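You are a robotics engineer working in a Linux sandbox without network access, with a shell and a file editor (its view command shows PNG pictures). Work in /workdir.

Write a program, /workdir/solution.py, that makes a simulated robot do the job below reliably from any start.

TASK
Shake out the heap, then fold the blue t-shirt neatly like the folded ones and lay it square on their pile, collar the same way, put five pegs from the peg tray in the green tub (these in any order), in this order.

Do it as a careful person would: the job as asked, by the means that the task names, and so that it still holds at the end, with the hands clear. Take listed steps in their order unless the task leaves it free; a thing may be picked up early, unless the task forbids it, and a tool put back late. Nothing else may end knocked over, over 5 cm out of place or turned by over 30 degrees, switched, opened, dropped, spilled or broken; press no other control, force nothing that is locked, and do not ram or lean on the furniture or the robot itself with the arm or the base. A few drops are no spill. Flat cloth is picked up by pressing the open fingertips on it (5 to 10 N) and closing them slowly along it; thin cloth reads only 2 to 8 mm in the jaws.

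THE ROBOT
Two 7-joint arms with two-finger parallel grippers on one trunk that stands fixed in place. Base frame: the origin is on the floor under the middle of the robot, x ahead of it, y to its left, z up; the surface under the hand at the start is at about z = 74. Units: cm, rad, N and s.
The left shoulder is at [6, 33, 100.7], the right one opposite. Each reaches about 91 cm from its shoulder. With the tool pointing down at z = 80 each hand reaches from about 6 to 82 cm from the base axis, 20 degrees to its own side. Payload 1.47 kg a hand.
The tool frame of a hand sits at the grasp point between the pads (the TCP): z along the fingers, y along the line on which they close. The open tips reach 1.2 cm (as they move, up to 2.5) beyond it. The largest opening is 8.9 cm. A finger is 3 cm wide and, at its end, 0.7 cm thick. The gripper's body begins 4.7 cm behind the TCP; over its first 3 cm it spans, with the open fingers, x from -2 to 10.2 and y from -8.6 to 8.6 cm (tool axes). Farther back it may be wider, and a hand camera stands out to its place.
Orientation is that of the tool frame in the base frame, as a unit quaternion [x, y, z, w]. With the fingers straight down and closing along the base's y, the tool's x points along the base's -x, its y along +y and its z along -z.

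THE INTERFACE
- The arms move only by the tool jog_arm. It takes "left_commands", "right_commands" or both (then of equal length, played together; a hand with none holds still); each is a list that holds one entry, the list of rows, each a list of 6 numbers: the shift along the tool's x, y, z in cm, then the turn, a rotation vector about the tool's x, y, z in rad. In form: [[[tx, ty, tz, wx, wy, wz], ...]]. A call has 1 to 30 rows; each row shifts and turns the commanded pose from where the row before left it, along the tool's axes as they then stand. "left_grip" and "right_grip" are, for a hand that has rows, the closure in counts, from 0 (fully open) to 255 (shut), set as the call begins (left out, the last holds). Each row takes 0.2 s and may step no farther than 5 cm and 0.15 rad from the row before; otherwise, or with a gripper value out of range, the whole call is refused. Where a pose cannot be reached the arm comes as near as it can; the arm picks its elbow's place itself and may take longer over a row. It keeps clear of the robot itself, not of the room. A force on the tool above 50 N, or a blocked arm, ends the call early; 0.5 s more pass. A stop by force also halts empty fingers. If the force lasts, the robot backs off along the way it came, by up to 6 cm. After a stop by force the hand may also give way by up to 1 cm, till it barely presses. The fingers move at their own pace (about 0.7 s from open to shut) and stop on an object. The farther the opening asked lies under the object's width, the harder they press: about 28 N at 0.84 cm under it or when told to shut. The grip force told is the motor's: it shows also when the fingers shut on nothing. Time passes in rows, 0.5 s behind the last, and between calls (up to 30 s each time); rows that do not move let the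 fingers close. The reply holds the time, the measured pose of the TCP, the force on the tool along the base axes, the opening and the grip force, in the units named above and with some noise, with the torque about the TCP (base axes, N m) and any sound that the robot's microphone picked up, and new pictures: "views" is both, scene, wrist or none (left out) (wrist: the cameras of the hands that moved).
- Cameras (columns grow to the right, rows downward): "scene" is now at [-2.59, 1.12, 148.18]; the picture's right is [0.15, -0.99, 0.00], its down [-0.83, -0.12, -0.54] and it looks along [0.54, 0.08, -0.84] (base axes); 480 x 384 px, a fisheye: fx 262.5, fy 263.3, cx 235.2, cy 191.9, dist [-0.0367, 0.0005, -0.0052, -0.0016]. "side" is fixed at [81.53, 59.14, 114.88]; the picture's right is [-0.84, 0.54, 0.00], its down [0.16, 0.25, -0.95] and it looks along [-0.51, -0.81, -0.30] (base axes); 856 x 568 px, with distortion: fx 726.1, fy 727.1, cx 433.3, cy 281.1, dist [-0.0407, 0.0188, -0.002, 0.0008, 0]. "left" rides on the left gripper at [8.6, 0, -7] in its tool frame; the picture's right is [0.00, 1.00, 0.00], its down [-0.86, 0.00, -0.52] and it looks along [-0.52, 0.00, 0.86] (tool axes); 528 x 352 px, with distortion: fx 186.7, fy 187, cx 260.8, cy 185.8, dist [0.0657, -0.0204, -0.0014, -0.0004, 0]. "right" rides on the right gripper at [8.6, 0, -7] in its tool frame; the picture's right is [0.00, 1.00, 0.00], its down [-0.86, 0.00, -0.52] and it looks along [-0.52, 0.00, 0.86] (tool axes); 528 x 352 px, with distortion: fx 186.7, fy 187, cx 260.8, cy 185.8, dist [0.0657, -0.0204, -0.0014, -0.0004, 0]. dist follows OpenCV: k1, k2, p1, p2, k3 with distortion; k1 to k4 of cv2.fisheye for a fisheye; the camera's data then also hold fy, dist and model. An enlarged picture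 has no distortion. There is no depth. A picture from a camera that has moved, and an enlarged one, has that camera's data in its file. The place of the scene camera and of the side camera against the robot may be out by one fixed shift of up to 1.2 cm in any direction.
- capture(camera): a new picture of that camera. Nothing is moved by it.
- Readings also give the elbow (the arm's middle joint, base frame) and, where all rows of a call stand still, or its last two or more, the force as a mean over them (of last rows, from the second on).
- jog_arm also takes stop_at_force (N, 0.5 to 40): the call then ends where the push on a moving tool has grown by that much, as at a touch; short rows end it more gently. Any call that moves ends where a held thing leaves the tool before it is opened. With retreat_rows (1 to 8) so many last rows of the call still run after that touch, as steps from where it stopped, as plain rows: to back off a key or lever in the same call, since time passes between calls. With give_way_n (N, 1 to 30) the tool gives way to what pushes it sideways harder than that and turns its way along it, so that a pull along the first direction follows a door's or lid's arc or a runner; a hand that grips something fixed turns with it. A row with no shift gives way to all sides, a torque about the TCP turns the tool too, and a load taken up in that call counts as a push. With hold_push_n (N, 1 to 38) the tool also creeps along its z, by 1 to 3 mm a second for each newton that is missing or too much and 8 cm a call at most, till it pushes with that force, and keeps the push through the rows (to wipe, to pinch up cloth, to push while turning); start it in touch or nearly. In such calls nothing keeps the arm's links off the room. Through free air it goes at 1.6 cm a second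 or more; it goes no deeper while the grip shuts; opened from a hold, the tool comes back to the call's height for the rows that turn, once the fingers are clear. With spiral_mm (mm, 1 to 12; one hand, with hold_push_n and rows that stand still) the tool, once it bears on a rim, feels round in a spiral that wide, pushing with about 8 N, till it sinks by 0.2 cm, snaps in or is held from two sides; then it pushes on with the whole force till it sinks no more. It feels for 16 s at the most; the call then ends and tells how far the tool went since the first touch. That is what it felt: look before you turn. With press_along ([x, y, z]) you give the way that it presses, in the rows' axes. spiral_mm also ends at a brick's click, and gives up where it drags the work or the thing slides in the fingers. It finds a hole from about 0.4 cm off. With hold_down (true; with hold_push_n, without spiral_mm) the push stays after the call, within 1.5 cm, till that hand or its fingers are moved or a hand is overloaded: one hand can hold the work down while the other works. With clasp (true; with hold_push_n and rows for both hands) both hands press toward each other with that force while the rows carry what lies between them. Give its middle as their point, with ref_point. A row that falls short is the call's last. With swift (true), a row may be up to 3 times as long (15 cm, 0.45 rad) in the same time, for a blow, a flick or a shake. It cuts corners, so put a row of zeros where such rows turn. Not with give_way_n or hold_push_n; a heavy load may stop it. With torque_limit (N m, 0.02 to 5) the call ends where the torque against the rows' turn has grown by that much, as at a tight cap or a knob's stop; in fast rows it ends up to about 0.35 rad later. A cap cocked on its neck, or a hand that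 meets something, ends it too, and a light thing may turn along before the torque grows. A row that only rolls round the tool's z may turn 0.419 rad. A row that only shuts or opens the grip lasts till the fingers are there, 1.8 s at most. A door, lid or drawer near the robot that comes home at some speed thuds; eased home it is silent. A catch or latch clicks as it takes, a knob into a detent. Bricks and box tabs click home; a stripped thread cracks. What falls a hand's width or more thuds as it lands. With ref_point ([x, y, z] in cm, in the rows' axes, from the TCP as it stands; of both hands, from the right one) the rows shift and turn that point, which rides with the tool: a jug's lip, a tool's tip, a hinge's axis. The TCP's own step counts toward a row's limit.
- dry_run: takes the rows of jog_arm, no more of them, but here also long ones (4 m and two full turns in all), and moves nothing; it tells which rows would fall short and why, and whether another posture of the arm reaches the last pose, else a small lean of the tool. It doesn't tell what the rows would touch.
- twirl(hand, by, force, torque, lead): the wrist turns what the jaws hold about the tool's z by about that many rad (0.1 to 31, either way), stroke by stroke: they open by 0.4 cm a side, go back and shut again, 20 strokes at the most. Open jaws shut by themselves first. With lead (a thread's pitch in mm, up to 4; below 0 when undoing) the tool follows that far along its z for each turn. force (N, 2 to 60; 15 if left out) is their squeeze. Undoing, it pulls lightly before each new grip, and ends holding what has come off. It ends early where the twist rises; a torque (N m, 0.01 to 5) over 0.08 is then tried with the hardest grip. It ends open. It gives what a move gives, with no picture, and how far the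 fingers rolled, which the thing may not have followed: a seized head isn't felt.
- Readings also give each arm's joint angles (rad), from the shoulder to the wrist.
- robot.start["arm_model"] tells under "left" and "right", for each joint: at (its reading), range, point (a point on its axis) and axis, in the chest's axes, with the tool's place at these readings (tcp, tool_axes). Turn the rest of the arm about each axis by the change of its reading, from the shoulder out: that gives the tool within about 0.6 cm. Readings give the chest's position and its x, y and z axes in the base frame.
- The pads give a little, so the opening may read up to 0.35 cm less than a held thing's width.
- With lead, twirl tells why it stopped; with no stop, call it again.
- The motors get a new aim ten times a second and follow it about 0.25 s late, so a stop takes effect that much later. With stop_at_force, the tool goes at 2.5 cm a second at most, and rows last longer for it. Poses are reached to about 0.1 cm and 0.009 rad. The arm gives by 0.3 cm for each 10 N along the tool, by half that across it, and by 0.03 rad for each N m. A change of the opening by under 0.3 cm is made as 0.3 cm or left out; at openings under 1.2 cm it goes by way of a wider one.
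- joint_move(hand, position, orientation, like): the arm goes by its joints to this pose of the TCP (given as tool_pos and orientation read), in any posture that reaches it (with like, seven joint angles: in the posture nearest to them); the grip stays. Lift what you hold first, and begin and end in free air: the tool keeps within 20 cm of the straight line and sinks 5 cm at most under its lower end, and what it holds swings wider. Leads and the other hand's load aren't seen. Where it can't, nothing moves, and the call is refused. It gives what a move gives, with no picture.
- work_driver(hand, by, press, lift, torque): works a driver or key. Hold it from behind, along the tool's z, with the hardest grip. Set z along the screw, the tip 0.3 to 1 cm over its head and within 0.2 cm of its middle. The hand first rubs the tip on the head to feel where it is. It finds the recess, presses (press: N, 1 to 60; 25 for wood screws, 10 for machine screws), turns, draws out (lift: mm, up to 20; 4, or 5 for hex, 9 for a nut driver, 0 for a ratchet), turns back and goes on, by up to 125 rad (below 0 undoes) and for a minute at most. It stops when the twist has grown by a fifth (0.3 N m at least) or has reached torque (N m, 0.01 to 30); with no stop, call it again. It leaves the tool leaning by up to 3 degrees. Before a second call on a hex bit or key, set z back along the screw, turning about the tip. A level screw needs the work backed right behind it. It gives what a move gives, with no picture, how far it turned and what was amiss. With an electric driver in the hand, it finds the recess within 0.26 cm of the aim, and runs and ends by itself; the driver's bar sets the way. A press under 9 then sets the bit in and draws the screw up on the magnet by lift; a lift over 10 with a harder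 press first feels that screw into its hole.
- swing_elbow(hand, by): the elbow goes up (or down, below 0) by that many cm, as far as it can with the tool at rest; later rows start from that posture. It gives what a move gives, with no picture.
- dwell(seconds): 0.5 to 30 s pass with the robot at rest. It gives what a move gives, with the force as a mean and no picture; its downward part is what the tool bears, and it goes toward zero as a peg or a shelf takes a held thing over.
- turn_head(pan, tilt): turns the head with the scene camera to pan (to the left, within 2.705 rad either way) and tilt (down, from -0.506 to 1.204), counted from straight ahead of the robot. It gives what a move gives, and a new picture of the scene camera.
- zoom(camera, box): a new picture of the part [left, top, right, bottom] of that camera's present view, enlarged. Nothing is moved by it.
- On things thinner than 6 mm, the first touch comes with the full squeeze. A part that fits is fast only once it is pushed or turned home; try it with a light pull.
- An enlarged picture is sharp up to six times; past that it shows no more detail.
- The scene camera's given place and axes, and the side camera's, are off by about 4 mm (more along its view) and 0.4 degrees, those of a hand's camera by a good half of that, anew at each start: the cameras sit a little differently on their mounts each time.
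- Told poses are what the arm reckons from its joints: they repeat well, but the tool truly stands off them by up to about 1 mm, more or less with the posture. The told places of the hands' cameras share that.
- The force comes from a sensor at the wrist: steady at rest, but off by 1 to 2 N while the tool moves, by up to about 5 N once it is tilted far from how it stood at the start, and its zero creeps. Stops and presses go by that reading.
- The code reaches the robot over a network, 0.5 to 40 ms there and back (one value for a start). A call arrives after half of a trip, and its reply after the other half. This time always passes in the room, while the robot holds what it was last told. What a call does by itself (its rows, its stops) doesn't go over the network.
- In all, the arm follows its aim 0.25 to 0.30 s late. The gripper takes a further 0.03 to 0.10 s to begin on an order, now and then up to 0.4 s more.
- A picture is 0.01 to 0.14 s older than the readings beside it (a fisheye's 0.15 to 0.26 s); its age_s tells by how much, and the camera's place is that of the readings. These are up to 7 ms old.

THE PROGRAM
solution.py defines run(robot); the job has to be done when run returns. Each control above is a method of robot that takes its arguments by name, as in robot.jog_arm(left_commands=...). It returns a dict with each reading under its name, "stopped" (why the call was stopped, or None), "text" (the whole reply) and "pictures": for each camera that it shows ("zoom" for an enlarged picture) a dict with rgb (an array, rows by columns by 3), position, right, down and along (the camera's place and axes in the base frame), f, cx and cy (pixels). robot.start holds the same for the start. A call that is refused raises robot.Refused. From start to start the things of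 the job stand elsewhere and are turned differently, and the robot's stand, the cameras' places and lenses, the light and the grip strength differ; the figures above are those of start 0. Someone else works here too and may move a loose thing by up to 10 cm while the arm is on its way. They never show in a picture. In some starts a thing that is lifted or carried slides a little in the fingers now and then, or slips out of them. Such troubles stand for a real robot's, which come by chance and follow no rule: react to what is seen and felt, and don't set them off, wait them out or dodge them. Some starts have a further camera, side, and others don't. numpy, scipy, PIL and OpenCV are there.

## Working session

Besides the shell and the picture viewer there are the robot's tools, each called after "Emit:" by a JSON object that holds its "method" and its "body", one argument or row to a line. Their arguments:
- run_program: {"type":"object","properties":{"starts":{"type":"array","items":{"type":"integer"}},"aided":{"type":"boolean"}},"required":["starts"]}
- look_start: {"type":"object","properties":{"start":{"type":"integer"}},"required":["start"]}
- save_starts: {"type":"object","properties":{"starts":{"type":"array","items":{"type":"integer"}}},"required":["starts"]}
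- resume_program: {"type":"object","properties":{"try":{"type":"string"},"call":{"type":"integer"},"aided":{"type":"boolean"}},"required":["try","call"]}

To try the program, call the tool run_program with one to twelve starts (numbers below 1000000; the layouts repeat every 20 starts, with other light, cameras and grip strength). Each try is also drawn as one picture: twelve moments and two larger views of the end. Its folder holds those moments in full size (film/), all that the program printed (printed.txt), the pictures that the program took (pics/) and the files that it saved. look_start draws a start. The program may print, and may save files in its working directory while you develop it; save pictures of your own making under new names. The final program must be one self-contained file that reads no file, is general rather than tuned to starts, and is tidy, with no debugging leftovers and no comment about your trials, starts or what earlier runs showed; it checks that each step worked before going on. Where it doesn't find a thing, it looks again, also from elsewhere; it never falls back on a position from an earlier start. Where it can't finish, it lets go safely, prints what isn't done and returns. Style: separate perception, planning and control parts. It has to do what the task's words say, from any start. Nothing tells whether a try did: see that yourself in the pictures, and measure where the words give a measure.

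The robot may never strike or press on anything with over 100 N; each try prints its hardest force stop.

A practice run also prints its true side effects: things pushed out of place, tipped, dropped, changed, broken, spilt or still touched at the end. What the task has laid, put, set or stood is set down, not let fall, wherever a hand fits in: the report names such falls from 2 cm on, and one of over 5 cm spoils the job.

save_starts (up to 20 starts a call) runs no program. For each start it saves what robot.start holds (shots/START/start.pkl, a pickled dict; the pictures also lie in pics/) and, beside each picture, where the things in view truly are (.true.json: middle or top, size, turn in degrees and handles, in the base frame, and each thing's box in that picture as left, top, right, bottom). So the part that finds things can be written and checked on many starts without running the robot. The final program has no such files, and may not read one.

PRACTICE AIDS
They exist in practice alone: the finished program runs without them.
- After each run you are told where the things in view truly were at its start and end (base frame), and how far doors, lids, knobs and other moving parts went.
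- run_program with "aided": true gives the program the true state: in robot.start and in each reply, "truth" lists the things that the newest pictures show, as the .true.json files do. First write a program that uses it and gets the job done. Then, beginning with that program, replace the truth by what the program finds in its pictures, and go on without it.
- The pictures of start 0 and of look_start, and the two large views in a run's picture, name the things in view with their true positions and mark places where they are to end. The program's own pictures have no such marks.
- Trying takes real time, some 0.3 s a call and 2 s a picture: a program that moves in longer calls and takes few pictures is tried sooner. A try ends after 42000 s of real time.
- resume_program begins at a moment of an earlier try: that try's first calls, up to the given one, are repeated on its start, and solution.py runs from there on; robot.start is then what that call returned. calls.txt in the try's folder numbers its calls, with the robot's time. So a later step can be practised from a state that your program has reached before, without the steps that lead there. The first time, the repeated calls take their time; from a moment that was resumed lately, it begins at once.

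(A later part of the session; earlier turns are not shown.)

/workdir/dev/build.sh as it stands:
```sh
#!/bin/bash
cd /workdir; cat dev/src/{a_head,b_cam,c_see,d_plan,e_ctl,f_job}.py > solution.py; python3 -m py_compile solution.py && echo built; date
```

```bash
cd /workdir && cat dev/src/d_plan.py dev/src/e_ctl.py
```

```text
# ---------------------------------------------------------------- planning

TIP = 2.5          # how far the nearly shut fingertips reach beyond the TCP
STRETCH = 63.0     # the longest distance from shoulder to wrist that is used
REACH = 85.0       # how far from its shoulder a hand can pinch on the table
SHELF = (57, 124)  # the hand's axis stays in front of this x or under this z
DROP = 65.5        # how far the neck hangs below a pinch at the hem
HANG = TABLE + DROP + 4
DOWN = np.diag([1.0, -1.0, -1.0])
SHOULDER = {hand: vec(6, 33 * side, 100.7) for hand, side in SIDE.items()}
QUARTER = np.pi / 2


def aim(xy, z, yaw=0.0, lean=0.0, tilt=0.0):
    """A goal for a hand: its fingertips' place, the bearing of its camera, its least lean and its sideways tilt."""
    return vec(xy[0], xy[1], z, yaw, lean, tilt)


PARK = {"left": aim((42, 48), 102), "right": aim((42, -32), 102)}


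def lean_needed(hand, tip):
    """The least lean away from the shoulder with which the fingertips reach a point, clear of the shelves."""
    offset = tip - SHOULDER[hand]
    lean = np.linspace(0, 2.2, 221)
    out = norm(offset[:2]) - (24.7 + TIP) * np.sin(lean) - 7.6 * np.cos(lean)
    up = offset[2] + (24.7 + TIP) * np.cos(lean) - 7.6 * np.sin(lean)
    back = np.linspace(0, 30, 31)[:, None]
    x = tip[0] - back * np.sin(lean) * unit(offset[:2])[0]
    z = tip[2] + back * np.cos(lean)
    spare = np.minimum(STRETCH - np.hypot(out, up), np.maximum(SHELF[0] - x, SHELF[1] - z).min(0))
    return lean[np.argmax(spare >= 0) if spare.max() >= 0 else np.argmax(spare)]


def tool_pose(hand, goal):
    """The TCP's position and axes for an aim."""
    tip, (yaw, lean, tilt) = goal[:3], goal[3:]
    outward = unit((tip - SHOULDER[hand])[:2])
    upright = turn([0, 0, yaw]) @ turn([tilt, 0, 0]) @ DOWN
    needed = lean_needed(hand, tip)
    if needed > 0:
        lean = max(lean, needed - min(np.arcsin(upright[:2, 2] @ outward), 0))
    axes = turn(lean * vec(outward[1], -outward[0], 0)) @ upright
    return tip - TIP * axes[:, 2], axes


def solve_arm(hand, model, chest, goal):
    """Joint angles for an aim, near the posture with the elbow up and the wrist unwound."""
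    position, axes = tool_pose(hand, goal)
    towards = bearing(goal[:2] - SHOULDER[hand][:2])
    angles = vec(0, -0.2, 0, 1.8, 0, 1.5, SIDE[hand] * (goal[3] - towards))
    for _ in range(60):
        spin, shift, joints = np.eye(3), np.array(chest, float), []
        for point, axis, change in zip(np.array(model["point"]), np.array(model["axis"]), angles - model["at"]):
            joints.append((spin @ point + shift, spin @ axis))
            own = turn(unit(axis) * change)
            shift, spin = shift + spin @ (point - own @ point), spin @ own
        tcp = spin @ model["tcp"] + shift
        error = np.r_[(position - tcp) / 30, rotvec(axes @ (spin @ np.transpose(model["tool_axes"])).T)]
        jacobian = np.array([np.r_[np.cross(axis, tcp - point) / 30, axis] for point, axis in joints]).T
        step = jacobian.T @ np.linalg.solve(jacobian @ jacobian.T + 0.003 * np.eye(6), error)
        angles = np.clip(angles + step * min(1, 0.3 / (np.abs(step).max() + 1e-9)), *np.transpose(model["range"]))
    return angles


def closure(opening):
    return int(np.interp(opening, [0, 4.0, 4.75, 5.4, 8.87], [245, 140, 120, 100, 0])) if opening else 255


def abreast(frame, u, half, z, angle=0.0):
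    """Aims for both hands, to either side of a frame's axis and turned inward by an angle."""
    return {hand: aim(frame.at(u, side * half), z, frame.yaw - side * angle) for hand, side in SIDE.items()}


class Pinch:
    """Open fingertips set astride an edge of the cloth: level, with the outer one a little lower."""

    def __init__(self, hand, point, outward, yaw=None, opening=4.7, lean=0.0, z=TABLE + 0.2):
        self.hand, self.point, self.outward, self.opening = hand, point, outward, opening
        self.radius = norm(point - SHOULDER[hand][:2])
        towards = bearing(point - SHOULDER[hand][:2])
        wanted = towards if yaw is None else yaw
        twist = wanted + wrap(bearing(outward) - QUARTER - wanted, np.pi) - towards
        self.lean = max(lean, lean_needed(hand, vec(*point, z)))
        free = max(np.arcsin(0.08 / max(self.lean, 0.08)), 0.15)
        half_turns = np.round(twist / np.pi) if self.lean < 0.3 else 0
        twist = np.clip(half_turns * np.pi + np.clip(wrap(twist, np.pi), -free, free), -2.85, 2.85)
        self.aim = aim(point, z, towards + twist, lean)
        for _ in range(3):
            closing = tool_pose(hand, self.aim)[1][:, 1]
            self.aim[5] += np.arcsin(closing[2]) + 0.07 * np.clip(2 * closing[:2] @ outward, -1, 1)

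    def possible(self, room):
        fingers = Box(self.point, self.aim[3], (3, self.opening + 1.4))
        return self.radius <= REACH and room.clearance(resample(fingers.corners(), 1)).min() > 0.8


def pinch_near(hand, cloth, room, spot, outward, inset, within=5.0, **options):
    """A pinch at a spot of the cloth's edge or else at the nearest one where the fingers have room, or None."""
    gaps = distances(cloth.points, spot)
    order = np.argsort(gaps)[:np.sum(gaps < within)]
    for point, normal in [(spot, outward)] + list(zip(cloth.points[order], cloth.outward[order])):
        pinch = Pinch(hand, point - inset * normal, normal, **options)
        if pinch.possible(room):
            return pinch
    return None


def pinch_tip(cloth, room, merits):
    """A pinch at a pointed part of the cloth. The merits tell by hand how welcome each point of the outline is."""
    hands = list(merits)
    merit = np.array([merits[hand] + 6 * cloth.bend + 17 * cloth.broad_bend for hand in hands])
    for which, i in zip(*np.unravel_index(np.argsort(-merit, axis=None)[:np.isfinite(merit).sum()], merit.shape)):
        outward = cloth.pointing(cloth.points[i])
        pinch = Pinch(hands[which], cloth.points[i] - 1.8 * outward, outward, opening=5.4)
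        if pinch.possible(room):
            return pinch
    raise Trouble("no part of the shirt can be reached")


def pinch_farthest(hands, cloth, room, place):
    """A pinch at the tip that lies farthest from a place, by the nearest of these hands."""
    return pinch_tip(cloth, room, {hand: 2 * distances(cloth.points, place) - 0.02 * distances(cloth.points, SHOULDER[hand][:2])
                                   for hand in hands})


def pinch_lowest(cloth, room, tips, takers):
    """A pinch at the tip that hung lowest, by the hand on its side; a hand that has just taken one rather stays."""
    x, y = cloth.points.T
    held, middle = np.mean(list(tips.values()), 0)
    middle += 4 * SIDE[takers[-1]] if takers else 0
    return pinch_tip(cloth, room, {hand: np.where((side * (y - middle) >= 0) & (x < held - 8),
                                                  -x - 6 * takers[-2:].count(hand) * (takers[-1:] == [hand]), -np.inf)
                                   for hand, side in SIDE.items()})


def pinch_hem(corners, cloth, room):
    """Pinches at both corners of a hem that points to the robot or to its right, or None."""
    across = unit(corners["left"] - corners["right"])
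    outward = leftward(across)
    pinches = [pinch_near(hand, cloth, room, corners[hand], unit(outward + side * across), 1.3, 3.5,
                          yaw=bearing(-outward) - side * 1.5 * QUARTER) for hand, side in SIDE.items()]
    return pinches if all(pinches) else None


def pinch_shoulder(hand, side, frame, cloth, room, widest, **options):
    """A pinch as far out on the top edge of a sleeve as the fingers have room."""
    u, v = frame.local(cloth.points).T
    fit = (u < 22) & (side * v > 15) & (side * v < widest) & (cloth.outward @ frame.u < 0.1)
    for i in np.argsort(np.where(fit, 0.25 * u - side * v, np.inf))[:fit.sum()]:
        pinch = Pinch(hand, cloth.points[i] - 0.7 * cloth.outward[i], cloth.outward[i], **options)
        if pinch.possible(room):
            return pinch
    raise Trouble("a sleeve can't be reached")


def pinch_side(hand, side, frame, cloth, room, places, **options):
    """A pinch on a side edge, at the first of these u at which the fingers have room."""
    for u in places:
        v = side * (cloth.reach(frame, 1, side, u) - 0.9)
        if side * v > 8:
            pinch = Pinch(hand, frame.at(u, v), side * frame.v, **options)
            if pinch.possible(room):
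                return pinch
    raise Trouble("an edge of the shirt can't be reached")


def plan_middle(room):
    """A frame at the table's edge, midway between the linen tray and the things to the right."""
    right = max(box.corners()[:, 1].max() for box in (room.peg_tray, room.tub))
    return Frame((room.edge, np.clip((room.tray.corners()[:, 1].min() + right) / 2, -5, 20)), 0)


def plan_lane(room):
    """Where to lay the shirt out: its collar near, its sleeves within reach, and with room for the fingers."""
    u, v = np.transpose([(9, 27), (13, 30), (18, 30), (23, 29), (28, 28), (32, 26), (36, 26), (42, 23), (48, 21)])
    best = np.inf, None
    for x in np.arange(room.edge + 4.5, max(room.edge + 5, 33), 2.5):
        for y in np.arange(-8, 22, 0.5):
            for yaw in np.arange(-0.15, 0.16, 0.05):
                lane = Frame((x, y), yaw)
                crowding = np.maximum(4 - room.clearance(lane.at(u, np.outer([1, 0.7, -0.7, -1], v))), 0)
                radius = max(norm(lane.at(12, -side * 28) - SHOULDER[hand][:2]) for hand, side in SIDE.items())
                cost = 0.3 * (crowding ** 2).sum() + 0.5 * max(radius - REACH + 4, 0) ** 2
                best = min(best, (cost + 100 * yaw ** 2 + 0.3 * x + 0.25 * y, lane), key=lambda pair: pair[0])
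    return best[1]


class Flap:
    """A part of the shirt that both hands turn over a crease. The crease's frame has u toward the flap."""

    def __init__(self, crease, grips, span, short):
        self.crease, self.grips, self.span = crease, grips, span
        self.places = {hand: crease.local(grip[:2]) for hand, grip in grips.items()}
        self.further = dict.fromkeys(SIDE, -short)

    def aims(self, swing, height):
        """The hands at a swing from 1 (the flap out flat) to -1 (over), and at a share of the flap's width up."""
        aims = {}
        for hand, (radius, v) in self.places.items():
            yaw, lean = self.grips[hand][3:5]
            point = self.crease.at(radius * swing + min(swing, 0) * self.further[hand], v)
            twist = wrap(yaw - self.crease.yaw - QUARTER, np.pi)
            if abs(twist) > 1.1:
                twist = SIDE[hand] * (twist * SIDE[hand] % np.pi)
            yaw += (twist if swing > 0 else np.clip(twist, -0.95, 0.95)) * swing - twist
            aims[hand] = aim(point, TABLE + 0.9 + height * radius + 1.3 * (swing < 0), yaw, lean)
        return aims

    def overshoot(self, cloth):
        """How far the cloth still reaches beyond the crease on each hand's side."""
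        along = np.arange(*self.span, 2.0)
        beyond = np.array([cloth.reach(self.crease, 0, 1, v) for v in along])
        seen = beyond > -8
        log('   beyond', beyond)  #DEV
        if seen.sum() < 3:
            raise Trouble("the crease is not in sight")
        ends = {hand: np.clip(place[1], *self.span) for hand, place in self.places.items()}
        return {hand: np.average(beyond[seen], weights=np.exp(-(2.4 * (along[seen] - end) / np.ptp(along)) ** 2))
                for hand, end in ends.items()}


# ----------------------------------------------------------------- control

class Arms:
    """Moves the hands by aims for their fingertips, and takes pictures."""

    def __init__(self, robot):
        self.robot, self.state = robot, robot.start
        self.aims = {hand: aim(self.tip(hand), self.tip(hand)[2]) for hand in SIDE}
        self.holding = set()
        self.view, self.mount_error = None, np.zeros(6)
        self.calls = 0; self.reply = robot.start  #DEV

    def call(self, name, **arguments):
        reply = getattr(self.robot, name)(**arguments)
        self.calls += 1; self.reply = reply  #DEV
        if reply.get('stopped') and 'stop_at_force' not in arguments: log('   STOPPED', name, reply['stopped'])  #DEV
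        if "left_tool_pos" in reply:
            self.state = reply
        return reply

    def note(self, tag):  #DEV
        r = self.state  #DEV
        log(f"[{self.calls} {r['clock']}s {time.time() - _T0:.0f}] {tag} L", self.tip('left'), r['left_opening'], vec(*r['left_force']), 'R', self.tip('right'), r['right_opening'], vec(*r['right_force']), 'j1j3', vec(*r['left_joint angles'])[[0, 2]], vec(*r['right_joint angles'])[[0, 2]])  #DEV
        t = self.truth()  #DEV
        if t: log('      hem', t['own_corners'][:2], 'slv', t['own_corners'][2:], 'neck', t['neck'], 'open', t['lies_open'], 'top', t['top_z'])  #DEV
    def truth(self, name='blue t-shirt'):  #DEV
        return next((t for t in self.reply.get('truth', []) if t['name'] == name), None)  #DEV
    def pose(self, hand):
        return vec(*self.state[hand + "_tool_pos"]), Rotation.from_quat(self.state[hand + "_orientation"]).as_matrix()

    def tip(self, hand):
        position, axes = self.pose(hand)
        return position + TIP * axes[:, 2]

    def span(self):
        return norm(self.tip("left") - self.tip("right"))

    def opening(self, hand):
        return self.state[hand + "_opening"]

    def tension(self):
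        """How hard the hands pull on each other, both together."""
        across = unit(self.tip("left") - self.tip("right"))
        return float((vec(*self.state["right_force"]) - vec(*self.state["left_force"])) @ across)

    def links(self):
        """Both arms as thick rods: their ends and their radius."""
        rods = []
        for hand in SIDE:
            position, axes = self.pose(hand)
            elbow, flange = vec(*self.state[hand + "_elbow"]), position - 24.7 * axes[:, 2]
            wrist = flange - 7.6 * unit(np.cross(axes[:, 2], np.cross(flange - elbow, axes[:, 2])))
            rods += [(SHOULDER[hand], elbow, 8), (elbow, wrist, 8), (flange, position - 8 * axes[:, 2], 6),
                     (position - 8 * axes[:, 2], position + TIP * axes[:, 2], 3.5),
                     (position - 7 * axes[:, 2], position + axes @ vec(9, 0, -7), 3.5)]
        return rods

    def shifted(self, hand, xy=(0, 0), z=0.0):
        return self.aims[hand] + vec(*xy, z, 0, 0, 0)

    def lift(self, hands):
        """Raises these hands above all that stands on the table."""
        low = {hand: self.shifted(hand, z=TABLE + 14 - self.aims[hand][2]) for hand in hands
               if self.tip(hand)[2] < TABLE + 12}
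        if low:
            self.move(low)

    def take_posture(self, goals):
        """Brings empty hands to their aims by the joints, which also sets the elbows up again."""
        self.lift(goals)
        waiting = sorted(goals, key=lambda hand: SIDE[hand] * (self.aims[hand][1] - goals[hand][1]))
        for hand in waiting * 2:
            if hand in waiting and self._joint_move(hand, goals[hand]):
                waiting.remove(hand)
        if waiting:
            self.move({hand: goals[hand] for hand in waiting})

    def _joint_move(self, hand, goal):
        position, axes = tool_pose(hand, goal)
        like = solve_arm(hand, self.robot.start["arm_model"][hand], self.state["chest position"], goal)
        try:
            reply = self.call("joint_move", hand=hand, position=position.tolist(), like=like.tolist(),
                              orientation=Rotation.from_matrix(axes).as_quat().tolist())
        except self.robot.Refused as e:  #DEV
            log('   REFUSED', hand, goal, e); return False  #DEV
        except self.robot.Refused:
            return False
        if norm(self.tip(hand) - goal[:3]) > 2:
            self.aims[hand][:3] = self.tip(hand)
            raise Trouble("an arm was stopped on its way: " + str(reply["stopped"]))
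        if np.abs(like - reply[hand + '_joint angles']).max() > 1: log('   POSTURE', hand, goal, like, reply[hand + '_joint angles'])  #DEV
        self.aims[hand] = goal.copy()
        return True

    def park(self, hands=SIDE):
        """Puts empty hands aside, out of the head's view of the table."""
        self.take_posture({hand: PARK[hand] for hand in hands if norm(self.tip(hand) - PARK[hand][:3]) > 1})

    def _path(self, waypoints, hands, step, twist):
        """Row by row: the leg of the way, and for each moving hand its position, its axes and its aim."""
        now = {hand: np.r_[self.tip(hand), self.aims[hand][3:]] for hand in hands}
        slack = {hand: rotvec(self.pose(hand)[1] @ tool_pose(hand, now[hand])[1].T) for hand in hands}
        rows = [{hand: self.pose(hand) + (now[hand],) for hand in hands}]
        for leg, waypoint in enumerate(waypoints):
            goal = {hand: waypoint.get(hand, now[hand]) for hand in hands}
            count = max(1, int(np.ceil(max(norm((goal[hand] - now[hand])[:3]) for hand in hands) / step)),
                        int(max(abs(goal[hand][3] - now[hand][3]) for hand in hands) / 0.8))
            for share in np.arange(1, count + 1) / count:
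                start, end = rows[-1], {}
                for hand in hands:
                    target = now[hand] + (goal[hand] - now[hand]) * share
                    axes = turn(slack[hand] * (1 - share)) @ tool_pose(hand, target)[1]
                    end[hand] = target[:3] - TIP * axes[:, 2], rotvec(start[hand][1].T @ axes), target
                parts = max(max(norm(end[hand][1]), norm(end[hand][0] - start[hand][0]) / 35) for hand in hands)
                for part in np.linspace(0, 1, 1 + max(1, int(np.ceil(parts / twist))))[1:]:
                    rows.append({hand: (start[hand][0] + (end[hand][0] - start[hand][0]) * part,
                                        start[hand][1] @ turn(end[hand][1] * part), end[hand][2]) for hand in hands})
                    rows[-1]["leg"] = leg
            now, slack = goal, {hand: np.zeros(3) for hand in hands}
        return rows[1:]

    def move(self, *waypoints, step=4.5, jaws=None, **options):
        """Goes through the waypoints, each a dict of aims by hand. False where a touch that was asked for ends it."""
        hands = [hand for hand in SIDE if any(hand in waypoint for waypoint in waypoints)]
        for hand, opening in (jaws or {}).items():
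            options[hand + "_grip"] = closure(opening)
        for _ in range(4):
            row = self._play(self._path(waypoints, hands, step, 0.4 if options.get("swift") else 0.135), hands, options)
            if row is None:
                return True
            if self.state["stopped"]:
                if "stop_at_force" in options:
                    return False
                raise Trouble("a hand was stopped on its way: " + self.state["stopped"])
            waypoints = waypoints[row["leg"]:]
            self.call("jog_arm", **{hand + "_commands": [[[0, 0, -0.7, 0, 0, 0]] * 2] for hand in hands})
        raise Trouble("a place was out of reach")

    def _play(self, rows, hands, options):
        """Sends the rows. If they end early, gives the one at which that happened."""
        for first in range(0, len(rows), 30):
            batch, arguments = rows[first:first + 30], dict(options)
            for hand in hands:
                poses = [self.pose(hand)] + [row[hand][:2] for row in batch]
                steps = [np.r_[axes.T @ (there - here), rotvec(axes.T @ next_axes)]
                         for (here, axes), (there, next_axes) in zip(poses, poses[1:])]
                if first and len(steps) < 30 and not options.get("swift"):
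                    steps = [steps[0] / 2] * 2 + steps[1:]
                most = vec(14.9, 0.44) if options.get("swift") else vec(4.99, 0.149)
                steps = [step / max(1, norm(step[:3]) / most[0], norm(step[3:]) / most[1]) for step in steps]
                arguments[hand + "_commands"] = [[step.tolist() for step in steps]]
            stopped = self.call("jog_arm", **arguments)["stopped"]
            off = [max(norm(self.pose(hand)[0] - row[hand][0]) for hand in hands) for row in batch]
            ended = bool(stopped) or off[-1] > 1.5
            row = batch[np.argmin(off)] if ended else batch[-1]
            self.aims.update({hand: row[hand][2] for hand in hands})
            if ended:
                if not stopped: log('   SHORT', [(hand, batch[-1][hand][2], self.tip(hand), self.state[hand + '_joint angles']) for hand in hands], [l for l in self.state['text'].split('\n') if 'row' in l])  #DEV
                return row
        return None

    def nudge(self, shifts, rest=2, **options):
        """Shifts hands without turning them, by the rows given in base axes, and lets them come to rest."""
        for hand, rows in shifts.items():
            options[hand + "_commands"] = [[[*(self.pose(hand)[1].T @ row), 0, 0, 0] for row in rows] + [[0] * 6] * rest]
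        stopped = self.call("jog_arm", **options)["stopped"]
        for hand in shifts:
            self.aims[hand] = np.r_[self.tip(hand), self.aims[hand][3:]]
        if stopped:
            raise Trouble("a hand was stopped on its way: " + stopped)

    def still(self, hands, rows=1, jaws=None, **options):
        """Rows without motion, to work the jaws or to press."""
        for hand in hands:
            options[hand + "_commands"] = [[[0] * 6] * rows]
            if jaws is not None:
                options[hand + "_grip"] = closure(jaws)
        self.call("jog_arm", **options)

    def pinch(self, pinches, push=7):
        """Presses the fingertips on the cloth and shuts them along it; a hand that gets nothing tries further in."""
        log('   pinch', [(p.hand, p.aim[:2], np.degrees(p.aim[3]), p.lean, p.aim[5]) for p in pinches])  #DEV
        self.take_posture({pinch.hand: pinch.aim + vec(0, 0, 15, 0, 0, 0) for pinch in pinches})
        for attempt in range(3):
            near = {pinch.hand: pinch.aim + vec(*-0.8 * attempt * pinch.outward, 1.2 + 1.6 * np.sin(pinch.lean), 0, 0, 0)
                    for pinch in pinches}
            self.move({hand: goal + vec(0, 0, 4, 0, 0, 0) for hand, goal in near.items()}, near,
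                      jaws={pinch.hand: pinch.opening for pinch in pinches})
            down = unit(-sum(self.pose(hand)[1][2] for hand in near)).tolist()
            self.still(near, 6, hold_push_n=push, press_along=down)
            self.still(near, 6, jaws=0, hold_push_n=push, press_along=down)
            self.note('shut')  #DEV
            self.holding |= {hand for hand in near if self.opening(hand) > 0.1}
            pinches = [pinch for pinch in pinches if pinch.hand not in self.holding]
            if not pinches:
                return
            log('   MISS', [p.hand for p in pinches])  #DEV
            self.still([pinch.hand for pinch in pinches], jaws=2)
        raise Trouble("the fingers did not get hold of the cloth")

    def release(self, hands, away=None, opening=2.4):
        """Opens the jaws and slides them off the cloth."""
        hands = list(hands)
        self.still(hands, jaws=opening)
        self.holding -= set(hands)
        if away is not None:
            self.move({hand: self.shifted(hand, away[hand], 0.5) for hand in hands}, step=1.5)

    def tighten(self, enough, stride, widest=80):
        """Moves the hands apart until the cloth between them pulls that much harder."""
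        across = unit(self.tip("left") - self.tip("right"))
        self.still(SIDE, 3)
        slack, pull = self.tension(), 0.0
        while pull < enough and self.span() < widest:
            step = np.interp(pull, [0.2 * enough, 0.7 * enough], [stride, 1.2])
            self.nudge({hand: [side * across * step / 2] for hand, side in SIDE.items()})
            pull = self.tension() - slack
            log('   span', self.span(), 'pull', pull, 'slack', slack)  #DEV

    def shake(self, stroke, times):
        """Swings the holding hands to and fro, fast."""
        rows = [stroke, -stroke] * times
        self.nudge({hand: rows for hand in self.holding}, 3, swift=True)

    def look(self):
        self.view = Picture(self.call("turn_head", pan=0.15, tilt=0.8)["pictures"]["scene"])

    def capture(self, hand):
        return Picture(self.call("capture", camera=hand)["pictures"][hand])

    def zoom(self, points):
        """An enlarged picture from the head that holds these points of the table."""
        pixels, size = self.view.project(at_height(np.array(points, float), TABLE)), self.view.rgb.shape[1::-1]
        box = np.r_[np.clip(pixels.min(0), 0, size), np.clip(pixels.max(0), 0, size)]
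        reply = self.call("zoom", camera="scene", box=[int(side) for side in box])
        return Picture(reply["pictures"]["zoom"], self.mount_error)
```

```bash
cd /workdir && sed -n 1,280p dev/src/f_job.py
```

```text
# --------------------------------------------------------------------- job

PEGS = 5
FRONT_CONTRAST = 0.02
ROOM_TO_SPARE = vec(1.6, 0.9)  # the loose shirt is folded this much longer and wider than the pressed ones


class Job:
    """The steps of the task."""

    def __init__(self, robot):
        self.arms = Arms(robot)
        self.room = self.middle = self.tray_home = None
        self.tray_moved = False

    # looking

    def search(self, hand, find, name):
        """Looks for a thing with the head, then with a hand's camera from several places."""
        side = SIDE[hand]
        thing = find(self.arms.zoom(Box((48, side * 42), 0, (52, 70)).corners()))
        for spot in ((48, side * 36), (66, side * 33), (48, 5), (68, side * 5)):
            if not thing:
                self.arms.take_posture({hand: aim(spot, 106)})
                thing = find(self.arms.capture(hand))
        if not thing:
            raise Trouble(name + " can't be found")
        return thing

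    def home_in(self, hand, find, name, guess, z, ahead=0.0, tolerance=2.5):
        """Brings a hand over a thing and finds it with that hand's camera, until it is where it was expected."""
        for _ in range(6):
            goal = {hand: aim(guess.at(ahead, 0), z, guess.yaw)}
            if hand in self.arms.holding or norm(self.arms.tip(hand)[:2] - guess.origin) < 12:
                self.arms.lift(goal)
                self.arms.move(goal)
            else:
                self.arms.take_posture(goal)
            picture = self.arms.capture(hand)
            thing = find(picture, window(guess.origin, norm(guess.size) / 2 + 11))
            if thing and norm(thing.origin - guess.origin) < tolerance and abs(wrap(thing.yaw - guess.yaw, np.pi)) < 0.3:
                return thing, picture
            guess = thing or self.search(hand, lambda picture: find(picture, WHOLE_TABLE), name)
        raise Trouble(name + " can't be made out")

    def see_pile(self, guess, top):
        pile, picture = self.home_in("left", lambda picture, box: find_pile(picture, top - 0.3, box), "the pile",
                                     guess, top + 27, ahead=6)
        return pile, find_linen_tray(picture, pile)

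    def see(self, z=TABLE + 0.6, wide=False):
        """The loose shirt as it lies now."""
        half = 62 if wide else 39
        picture = self.arms.zoom([self.middle.at(-6, half), self.middle.at(-6, -half), self.middle.at(72, 0)])
        return Cloth(picture, self.room, self.arms.links(), z)

    def survey(self):
        """Finds the things on the table with the hands' cameras and sets the head's camera right by them."""
        arms = self.arms
        arms.park()
        arms.look()
        pile = self.search("left", lambda picture: find_pile(picture, TABLE + 3), "the pile")
        arms.take_posture({"left": aim(pile.origin, TABLE + 22)})
        arms.move({"left": aim(pile.origin, TABLE + 13)}, jaws={"left": 0})
        arms.move({"left": aim(pile.origin, TABLE + 1)}, stop_at_force=3)
        top = arms.tip("left")[2]
        arms.move({"left": aim(pile.origin, TABLE + 16)})
        arms.still(["left"], jaws=8)
        pile, tray = self.see_pile(pile, top)
        seen = find_pile(arms.zoom(Box(pile.origin, 0, (52, 48)).corners()), top - 0.3, window(pile.origin, 28))
        shift = outline_shift(arms.view, seen.outline, pile.outline) if seen else np.zeros(2)
        anchors = [(vec(*pile.at(8, 4) + shift, top), vec(*pile.at(8, 4), top))] if seen else []

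        row = Box.around(np.vstack([peg.corners() for peg in self.search("right", find_pegs, "the pegs")]))
        arms.take_posture({"right": aim(row.origin + [1, 3], TABLE + 22)})
        picture = arms.capture("right")
        pegs = find_pegs(picture, window(row.origin, 24), 0.1) or self.search("right", find_pegs, "the pegs")
        peg_tray = find_peg_tray(picture, pegs)
        tub = self.search("right", find_tub, "the tub")
        tub = self.home_in("right", find_tub, "the tub", tub, TABLE + 20, tolerance=4)[0]
        arms.park(["right"])
        seen = find_pegs(arms.zoom(Box(peg_tray.origin, 0, (30, 34)).corners()), window(peg_tray.origin, 18), 0.1)
        if len(seen) == len(pegs):
            anchors.append([vec(*np.mean([peg.origin for peg in some], 0), PEG_LEVEL) for some in (seen, pegs)])
        if anchors:
            arms.mount_error = find_mount_error(arms.view, *np.array(anchors).transpose(1, 0, 2))
        arms.park()
        edge = find_table_edge(arms.zoom(Box((25, 8), 0, (30, 44)).corners()), 8)
        self.room, self.tray_home = Room(edge, pile, top, tray, peg_tray, tub), tray
        self.middle = plan_middle(self.room)
        log('survey edge', edge, 'top', top, 'pile', pile, 'tray', tray, 'pegs', peg_tray, 'tub', tub, 'middle', self.middle, 'lane', plan_lane(self.room))  #DEV
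        log('   anchors', [a - b for a, b in anchors], arms.mount_error[:3], np.degrees(arms.mount_error[3:]))  #DEV

    # shaking out

    def trail(self, hand):
        """Shakes the shirt from one hand and draws it out on the table, so that what hung lowest lies nearest."""
        arms, side = self.arms, SIDE[hand]
        start = Frame((self.room.edge, min(self.middle.origin[1], 5) if hand == "left" else self.middle.origin[1]), 0)
        at = lambda frame, u, v, z: {hand: aim(frame.at(u, side * v), TABLE + z)}
        arms.move({hand: arms.shifted(hand, z=10)}, at(self.middle, 22, 4, 50), at(self.middle, 19, 4, 78))
        arms.shake(vec(0, 0, 11), 3)
        arms.note('hang')  #DEV
        arms.move(at(start, 10, 1, 77), at(self.middle, 48, 11, 41), at(self.middle, 55, 13, 20), step=4)

    def take_far_end(self, hand):
        """With one hand holding the shirt, the other takes the part that is farthest from it."""
        self.trail(hand)
        self.arms.note('trailed')  #DEV
        self.arms.pinch([pinch_farthest([OTHER[hand]], self.see(), self.room, self.arms.tip(hand)[:2])])

    def take_ends(self):
        """Picks the heap up and gets each hand on a far end of the shirt."""
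        arms = self.arms
        cloth = self.see(wide=True)
        first = pinch_farthest(SIDE, cloth, self.room, cloth.middle + [3, 0])
        arms.pinch([first])
        self.trail(first.hand)
        arms.move({first.hand: arms.shifted(first.hand, z=-15)})
        held = arms.tip(first.hand)[:2]
        arms.release([first.hand])
        arms.park()
        arms.note('trailed')  #DEV
        second = pinch_farthest(SIDE, self.see(), self.room, held)
        arms.pinch([second])
        self.take_far_end(second.hand)

    def shake_open(self, offset=(0, 0)):
        """Holds the shirt up taut, shakes it and lays it down away from the robot, without letting go."""
        arms, frame = self.arms, Frame(self.middle.origin + offset, 0)
        half = np.clip(arms.span() / 2 - 2, 12, 21)
        arms.move({hand: arms.shifted(hand, z=6) for hand in SIDE}, abreast(frame, 22, half, TABLE + 40),
                  abreast(frame, 19, half, HANG))
        arms.tighten(2.4, 4)
        half = arms.span() / 2 - 0.9
        arms.move(abreast(frame, 19, half, HANG))
        arms.shake(vec(9, 0, 6), 2)
        arms.note('two-hand hang')  #DEV
        arms.move(abreast(frame, 8, half, HANG), abreast(frame, 8, half, HANG - 10), abreast(frame, 34, half, TABLE + 33),
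                  abreast(frame, 51, min(half, 24), TABLE + 13), abreast(frame, 54, min(half, 21), TABLE + 5), step=4)
        arms.note('laid')  #DEV

    def take_hem(self):
        """Shakes the shirt open and regrasps it, round by round, until the hands have the corners of its hem."""
        arms, takers, offset = self.arms, [], np.zeros(2)
        for _ in range(10):
            if time.time() - _T0 > 6000: raise Trouble('DEV front end took too long')  #DEV
            self.shake_open(offset)
            cloth, tips = self.see(), {hand: arms.tip(hand)[:2] for hand in SIDE}
            corners = find_hem(cloth, tips)
            pinches = corners and pinch_hem(corners, cloth, self.room)
            log('   next', 'HEM' if pinches else 'hem out of reach' if corners else 'lowest')  #DEV
            if pinches:
                arms.release(SIDE)
                return arms.pinch(pinches)
            if corners and not offset.any():
                offset = np.clip(self.middle.at(19, 0) - np.mean(list(corners.values()), 0), [-4, -8], [4, 8])
                continue
            pinch, offset = pinch_lowest(cloth, self.room, tips, takers), np.zeros(2)
            takers.append(pinch.hand)
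            start_afresh = len(takers) % 4 == 0
            arms.release(SIDE if start_afresh else [pinch.hand])
            arms.park([OTHER[pinch.hand]] if start_afresh else [])
            arms.pinch([pinch])
            if start_afresh:
                self.take_far_end(pinch.hand)
        raise Trouble("the shirt's hem did not come out")

    def hang_by_hem(self, lane):
        """Lifts the shirt by its hem, pulls that straight and shakes it. Gives half the distance between the hands."""
        arms = self.arms
        now = wrap(bearing(arms.tip("left") - arms.tip("right")) - QUARTER)
        half, centre = min(arms.span() / 2 - 1, 20.5), (arms.tip("left") + arms.tip("right"))[:2] / 2
        arms.move({hand: arms.shifted(hand, z=7) for hand in SIDE},
                  abreast(Frame((centre + lane.at(22, 0)) / 2, (now + lane.yaw) / 2), 0, half, TABLE + 26, QUARTER),
                  abreast(lane, 22, half, TABLE + 45, QUARTER), abreast(lane, 20, half, HANG, QUARTER))
        arms.tighten(2.2, 1.6, widest=50)
        half = arms.span() / 2 - 0.4
        arms.move(abreast(lane, 20, half, HANG, QUARTER))
        arms.shake(vec(9, 0, 7), 2)
        arms.note('hem hang')  #DEV
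        arms.call('capture', camera='scene')  #DEV
        return half

    def lay_out(self, lane, half):
        """Lays the upper part of the shirt, held by its hem, along the lane. Gives its frame if it lies flat."""
        arms = self.arms
        arms.move(abreast(lane, -3, half, HANG, QUARTER), abreast(lane, -2, half, HANG - 6, QUARTER),
                  abreast(lane, 49, half, TABLE + 14, 1.05), step=3.5)
        arms.note('hem lay')  #DEV
        body = find_body(self.see(), lane)
        return body if body and half > 18.5 and body.origin[0] > self.room.edge else None

    def front_is_up(self, body):
        contrast = scoop_contrast(self.arms.zoom(Box(body.at(6, 0), 0, (26, 30)).corners()), body)
        t = self.arms.truth(); front = t and t['own_corners'][0][1] < t['own_corners'][1][1]; log('   FACING', f'{contrast:.4f}', 'truth front', front)  #DEV
        if t: return front  #DEV
        return contrast > FRONT_CONTRAST

    def change_hands(self, half):
        """Turns the hanging shirt round: lays its hem down sideways and takes each corner with the other hand."""
        arms = self.arms
        right = max(box.corners()[:, 1].max() for box in (self.room.peg_tray, self.room.tub))
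        end = Frame((self.room.edge + 5.5 + half, max(right + 8, -7)), -QUARTER)
        arms.move(abreast(Frame(end.at(-20, -3), -0.3), 0, half, TABLE + 52, QUARTER),
                  abreast(Frame(end.at(-26, -1), -0.9), 0, half, TABLE + 37, QUARTER),
                  abreast(end, -28, half, TABLE + 25, QUARTER), abreast(end, -8, half, TABLE + 8, 1.0),
                  abreast(end, -3, half, TABLE + 3, 0.8), abreast(end, 0, half, TABLE + 2.4, 0.8), step=3.5)
        arms.note('sideways')  #DEV
        arms.release(SIDE, dict.fromkeys(SIDE, 2 * end.u))
        arms.park()
        cloth = self.see()
        corners = {hand: cloth.tip(end.u - side * end.v, end.at(1.5, -side * (half + 0.5)), 6) for hand, side in SIDE.items()}
        pinches = all(corner is not None for corner in corners.values()) and pinch_hem(corners, cloth, self.room)
        if not pinches:
            raise Trouble("the hem's corners can't be reached")
        arms.pinch(pinches)

    def spread(self):
        """Shakes the heap out and lays the shirt on its front, collar near, still held by its hem. Gives its frame."""
        arms, lane = self.arms, plan_lane(self.room)
        foot = Frame(lane.at(self.room.edge - lane.origin[0], 0), lane.yaw)
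        self.take_ends()
        self.take_hem()
        failures = 0
        for _ in range(7):
            if time.time() - _T0 > 7800: raise Trouble('DEV front end took too long')  #DEV
            half = self.hang_by_hem(foot)
            body = self.lay_out(Frame(lane.at(1.5 * (failures % 2), 0), lane.yaw), half)
            if body is None:
                failures += 1
                if failures % 2 == 0:
                    self.take_hem()
            elif self.front_is_up(body):
                arms.move(abreast(foot, 43, half, TABLE + 31, QUARTER), abreast(foot, 24, half, HANG - 6, QUARTER))
                self.change_hands(half)
            else:
                return body
        raise Trouble("the shirt did not come to lie flat")

    # folding

    def turn_over(self, flap):
        """Carries a raised flap over, draws it on until the crease is in its place, and lets it go."""
        arms = self.arms
        arms.move(flap.aims(0, 0.85), flap.aims(-0.55, 0.5), flap.aims(-1, 0.12), step=2.4)
        for _ in range(4):
            beyond = flap.overshoot(self.see(TABLE + 1))
            log('   overshoot', beyond, 'further', flap.further, 'tension', arms.tension())  #DEV
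            if max(beyond.values()) < 0.45 and min(beyond.values()) > -1:
                break
            again = bool(min(beyond.values()) < -1)
            for hand, error in beyond.items():
                flap.further[hand] += np.clip(1.7 * error, -8, 8) - 2 * again if again else np.clip(1.7 * error, -0.5, 8)
            arms.move(*[flap.aims(-0.3, 0.6), flap.aims(0.15, 0.85), flap.aims(-0.55, 0.5)] * again,
                      flap.aims(-1, 0.12), step=2)
        arms.move(flap.aims(-1, 0), step=1.5)
        arms.release(SIDE, dict.fromkeys(SIDE, -2.2 * flap.crease.u), 2.2)
        arms.park()

    def fold_across(self, body, length):
        """Folds the hem, which the hands hold, back to the shoulders."""
        arms = self.arms
        grips = {hand: aim(body.at(DROP, body.local(arms.tip(hand)[:2])[1] - side * 0.3), TABLE, body.yaw - side * 1.05)
                 for hand, side in SIDE.items()}
        flap = Flap(Frame(body.at(length, 0), body.yaw), grips, (-19, 19), 10.5)
        arms.move(flap.aims(0.4, 0.65), step=2.5)
        self.turn_over(flap)
        arms.note('crossed')  #DEV

    def see_folded(self, frame):
        """The partly folded shirt and its frame, from the collar to the middle of the crease."""
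        cloth = self.see(TABLE + 1)
        collar = find_collar(cloth, frame)
        if collar is None:
            log('   NO COLLAR'); collar = frame.origin  #DEV
        if collar is None:  #DEV
            raise Trouble("the collar is not in sight")
        frame = Frame(collar, frame.yaw)
        length = np.nanmedian([cloth.reach(frame, 0, 1, v) for v in (-9, -5, 0, 5, 9)])
```

```bash
cd /workdir && sed -n 280,540p dev/src/f_job.py
```

```text
        length = np.nanmedian([cloth.reach(frame, 0, 1, v) for v in (-9, -5, 0, 5, 9)])
        log('   folded', frame, 'length', length, [cloth.reach(frame, 0, 1, v) for v in (20, 12, 0, -12, -20)], 'left', [cloth.reach(frame, 1, 1, u) for u in range(4, 36, 5)], 'right', [cloth.reach(frame, 1, -1, u) for u in range(4, 36, 5)])  #DEV
        if not 28 < length < 44:
            raise Trouble("the shirt is not folded to its length")
        return cloth, frame, length

    def fold_side(self, frame, hand, half_width):
        """Folds one side in, with its sleeve."""
        arms, side = self.arms, SIDE[hand]
        cloth, frame, length = self.see_folded(frame)
        end = np.nanmin([cloth.reach(frame, 0, 1, side * 19), length + 3])
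        pinches = [pinch_shoulder(OTHER[hand], side, frame, cloth, self.room, 29, opening=4.4, lean=0.65),
                   pinch_side(hand, side, frame, cloth, self.room, np.arange(end - 2.4, end - 9, -0.5),
                              yaw=frame.yaw, opening=4.4, z=TABLE + 0.3)]
        arms.pinch(pinches)
        crease = Frame(frame.at(0, side * half_width), frame.yaw + side * QUARTER)
        grips = {pinch.hand: pinch.aim - vec(*1.8 * abs(pinch.outward @ crease.u) * crease.u, 0, 0, 0, 0) for pinch in pinches}
        flap = Flap(crease, grips, sorted((-side * 7, -side * (length - 2))), 2)
        arms.move(flap.aims(0.8, 0.4), step=2.2)
        self.turn_over(flap)
        arms.note('side ' + hand)  #DEV
        return frame

    def fold(self, frame):
        length, width = self.room.pile.size + ROOM_TO_SPARE
        self.fold_across(frame, length)
        for hand in ("right", "left"):
            frame = self.fold_side(frame, hand, width / 2)
        return frame

    # stacking

    def see_packet(self, frame):
        """The folded shirt, with its frame along the middle between its sides."""
        cloth, frame, length = self.see_folded(frame)
        along = np.arange(9, length - 3, 2.0)
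        left, right = (np.array([cloth.reach(frame, 1, side, u) for u in along]) for side in (1, -1))
        seen = (left > 8) & (right > 8)
        if seen.sum() < 4 or np.median((left + right)[seen]) > self.room.pile.size[1] + 6:
            raise Trouble("the shirt is not folded to its width")
        slope, offset = np.polyfit(along[seen], (left - right)[seen] / 2, 1)
        return cloth, Frame(frame.at(0, offset), frame.yaw + slope), length

    def slide_tray(self, to):
        """Slides the linen tray, with its pile, by the middle of its right rim."""
        arms, room = self.arms, self.room
        tray = room.tray
        rim = lambda centre, z: {"left": aim(centre - tray.v * (tray.size[1] / 2 - 0.05 + 0.25 * (z - TABLE - 0.55)),
                                             z, tray.yaw, 0, 0.25)}
        arms.take_posture(rim(tray.origin, TABLE + 15))
        arms.move(rim(tray.origin, TABLE + 3.5), jaws={"left": 2.3})
        arms.move(rim(tray.origin, TABLE + 0.55), step=2, stop_at_force=5)
        arms.still(["left"], jaws=0)
        arms.note('rim')  #DEV
        held = 0.25 < arms.opening("left") < 1.1 and arms.tip("left")[2] < TABLE + 1
        if held:
            arms.move(rim(to, TABLE + 0.55), step=1.5)
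            shift = to - tray.origin
            room.tray, room.pile = Box(to, tray.yaw, tray.size), Box(room.pile.origin + shift, room.pile.yaw, room.pile.size)
        arms.still(["left"], jaws=2.3)
        arms.move(rim(room.tray.origin, TABLE + 14))
        return held

    def draw_aside(self, frame, shift):
        """Slides the folded shirt to the right by its edge."""
        arms = self.arms
        cloth, frame, length = self.see_packet(frame)
        arms.pinch([pinch_side("left", -1, frame, cloth, self.room, np.arange(8, 15), opening=5.4, lean=0.65),
                    pinch_side("right", -1, frame, cloth, self.room, np.arange(length - 4, length - 10, -1),
                               yaw=frame.yaw, opening=5.4)])
        arms.move({hand: arms.shifted(hand, (0, -1), 0.8) for hand in SIDE},
                  {hand: arms.shifted(hand, (0, -shift), 0.8) for hand in SIDE}, step=1.5)
        arms.release(SIDE, dict.fromkeys(SIDE, vec(0, -1)), 3)
        arms.park()
        arms.note('drawn aside')  #DEV
        return Frame(frame.origin + [0, -shift], frame.yaw)

    def bring_pile(self, frame):
        """Brings the pile to where both hands reach it, beside the folded shirt."""
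        room = self.room
        to = vec(max(room.edge + 18, 44.5), min(42.5, room.tray.origin[1]))
        cloth, frame, _ = self.see_packet(frame)
        crowding = 4 - Box(to, room.tray.yaw, room.tray.size).gap(cloth.points).min()
        if crowding > 1:
            frame = self.draw_aside(frame, crowding + 0.5)
        for _ in range(3):
            room.pile, room.tray = self.see_pile(room.pile, room.top)
            log('   pile', room.pile, 'tray', room.tray)  #DEV
            if norm(room.tray.origin - to) < 1.5:
                return frame
            if norm(room.tray.origin - self.tray_home.origin) < 12 and not self.tray_moved:
                self.tray_home = room.tray
            self.tray_moved |= self.slide_tray(to)
        raise Trouble("the linen tray did not come along")

    def stack(self, frame):
        """Lifts the folded shirt by its crease and lays it on the pile, collar first, which turns its front up."""
        arms, room = self.arms, self.room
        frame = self.bring_pile(frame)
        arms.park()
        cloth, frame, length = self.see_packet(frame)
        grips = {hand: side * (cloth.reach(frame, 1, side, length - 4) - 2.3) for hand, side in SIDE.items()}
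        ends = {hand: cloth.reach(frame, 0, 1, v, 1.5) for hand, v in grips.items()}
        if np.isnan([*grips.values(), *ends.values()]).any():
            raise Trouble("the folded shirt is not in sight")
        arms.pinch([Pinch(hand, frame.at(ends[hand] - 1.4, grips[hand]), frame.u, frame.yaw + QUARTER, 6.5,
                          z=TABLE + 0.3) for hand in SIDE])
        if min(arms.opening(hand) for hand in SIDE) < 0.45: log('   THIN GRIP')  #DEV

        def hold(base, u, z, skew=0.0):
            return {hand: aim(base.at(u + skew * (ends[hand] - length), grips[hand] - side * 0.2), z, base.yaw + QUARTER)
                    for hand, side in SIDE.items()}

        arms.move(hold(frame, length - 2.5, TABLE + 7, skew=1), hold(frame, length - 14, room.top + length + 4), step=2.5)
        arms.note('packet hang')  #DEV
        pile, top = room.pile, room.top
        far, near = pile.size[0] / 2 + 0.5, -length / 2 + 1.2
        arms.move(hold(pile, far, top + length + 3), step=3)
        arms.still(SIDE, 3)
        arms.note('above'); arms.call('capture', camera='scene')  #DEV
        arms.move(hold(pile, far - 0.5, top + length - 2.5), hold(pile, far - 7.5, top + length - 6.5), step=2)
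        arms.note('touch'); arms.call('capture', camera='scene')  #DEV
        arms.move(hold(pile, near + 4.5, top + 8), hold(pile, near, top + 2, 1), step=2)
        arms.note('laid'); arms.call('capture', camera='scene')  #DEV
        arms.release(SIDE, opening=3.2)
        arms.move({hand: arms.shifted(hand, -3 * pile.u, 4) for hand in SIDE}, step=2)
        arms.park(["right"])

    def check_stack(self):
        """How far the edges of the shirt on the pile are from the pile's, at most."""
        arms, pile = self.arms, self.room.pile
        arms.take_posture({"left": aim(pile.at(7, 0), self.room.top + 32, pile.yaw)})
        arms.still(["left"], jaws=8)
        stack = find_pile(arms.capture("left"), self.room.top + 1.5, window(pile.origin, 32))
        arms.zoom(Box(pile.origin, 0, (50, 46)).corners()); arms.note('stacked'); log(arms.truth(), [t for t in arms.reply.get('truth', []) if 'folded' in t['name']][:1])  #DEV
        try: arms.call('capture', camera='side')  #DEV
        except arms.robot.Refused: pass  #DEV
        if not stack:
            return np.inf
        local = pile.local(stack.outline)
        off = np.r_[local.max(0) - pile.size / 2, -local.min(0) - pile.size / 2]
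        log('   STACK far,left,near,right', off, stack)  #DEV
        return np.abs(off).max()

    def return_tray(self):
        for _ in range(3):
            if self.tray_moved:
                self.tray_moved = not self.slide_tray(self.tray_home.origin)
        self.arms.park()

    # pegs

    def loose_peg(self, picture, box):
        """Of the pegs that are not in the tub, the one nearest to the middle of a window."""
        pegs = [peg for peg in find_pegs(picture, box, 0.1 if box[1] - box[0] < 50 else 0.2)
                if self.room.tub.gap(peg.origin) > 0]
        return min(pegs, key=lambda peg: norm(peg.origin - [np.mean(box[:2]), np.mean(box[2:])]), default=None)

    def move_peg(self, guess, slot):
        """Puts the loose peg that is nearest to a guess in the tub. Tells whether it got there."""
        arms, room = self.arms, self.room
        peg = self.home_in("right", self.loose_peg, "a peg", guess, TABLE + 12, tolerance=1.2)[0]
        arms.move({"right": aim(peg.origin, TABLE + 3.5, peg.yaw)}, jaws={"right": 3.2})
        arms.move({"right": aim(peg.origin, TABLE + 0.8, peg.yaw)}, step=1.5, stop_at_force=6)
        if arms.tip("right")[2] < TABLE + 1.6:
            arms.still(["right"], jaws=0.8)
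        arms.note('peg')  #DEV
        if not 1.1 < arms.opening("right") < 2.3:
            arms.still(["right"], jaws=3.2)
            return False
        arms.holding.add("right")
        room.tub = self.home_in("right", find_tub, "the tub", room.tub, TABLE + 13)[0]
        place = lambda z: {"right": aim(room.tub.at(0, slot), z, room.tub.yaw)}
        arms.move(place(TABLE + 5))
        arms.move(place(TABLE + 0.8), step=1.5, stop_at_force=3)
        arrived = arms.opening("right") > 1.1
        arms.note('in tub')  #DEV
        arms.release(["right"], opening=2.6)
        arms.lift(["right"])
        return arrived

    def put_pegs(self):
        """Gives the number of pegs that are in the tub."""
        done = 0
        for _ in range(3 * PEGS):
            if done == PEGS:
                break
            tray = self.room.peg_tray
            guess = Box(tray.at(0, 8 - 4 * done), tray.yaw, (7, 2))
            try:
                done += self.move_peg(guess, (-2.6, 2.6, 0, -1.3, 1.3)[done])
            except Trouble:
                log('TROUBLE peg', sys.exc_info()[1])  #DEV
                self.let_go()
        self.arms.park()
        return done

    # the whole

    def let_go(self):
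        """Sets down what the hands still hold, in the middle of the table, and puts them aside."""
        arms = self.arms
        for _ in range(3):
            try:
                arms.holding = {hand for hand in arms.holding if 0.1 < arms.opening(hand) < 2.3}
                empty = set(SIDE) - arms.holding
                if empty:
                    arms.release(empty, opening=3)
                    arms.park(empty)
                if any(arms.tip(hand)[2] > TABLE + 4 for hand in arms.holding):
                    half = min(arms.span() / 2, 14) if len(arms.holding) == 2 else 0
                    z = max(arms.tip(hand)[2] for hand in arms.holding)
                    for u, height in ((22, max(z, TABLE + 20)), (40, TABLE + 16), (44, TABLE + 3)):
                        aims = abreast(self.middle, u, half, height)
                        arms.move({hand: np.r_[aims[hand][:3], arms.aims[hand][3], 0, 0] for hand in arms.holding})
                if arms.holding:
                    arms.release(arms.holding, opening=3)
                return arms.park()
            except Trouble:
                log('TROUBLE let_go', sys.exc_info()[1])  #DEV
                continue

    def shirt(self):
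        """Shakes out, folds and stacks the shirt. Gives what is amiss, if anything."""
        amiss = None
        for _ in range(3):
            if time.time() - _T0 > 3500: break  #DEV
            try:
                self.return_tray()
                self.arms.park()
                self.stack(self.fold(self.spread()))
                self.check_stack()
                return None
            except Trouble as trouble:
                amiss = str(trouble)
                log('TROUBLE', amiss); self.arms.note('trouble'); self.arms.call('capture', camera='scene')  #DEV
                self.let_go()
        return amiss


def run(robot):
    job = Job(robot)
    try:
        job.survey()
        amiss = job.shirt()
        job.return_tray()
        if time.time() - _T0 > 10300: return log('DEV no pegs', amiss)  #DEV
        if amiss: log('DEV pegs anyway', amiss); amiss = None  #DEV
        if amiss:
            print("Not done: the shirt is not on the pile and the pegs are not in the tub, as", amiss)
        elif job.put_pegs() < PEGS:
            print("Not done: not all pegs are in the tub")
    except Trouble as trouble:
        job.let_go()
        print("Not done:", trouble)
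    except Exception:  #DEV
        import traceback; log(traceback.format_exc()); print(traceback.format_exc())  #DEV
    job.arms.note('end')  #DEV
```

```bash
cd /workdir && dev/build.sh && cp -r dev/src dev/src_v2
```

```text
built
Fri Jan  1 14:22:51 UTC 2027
```

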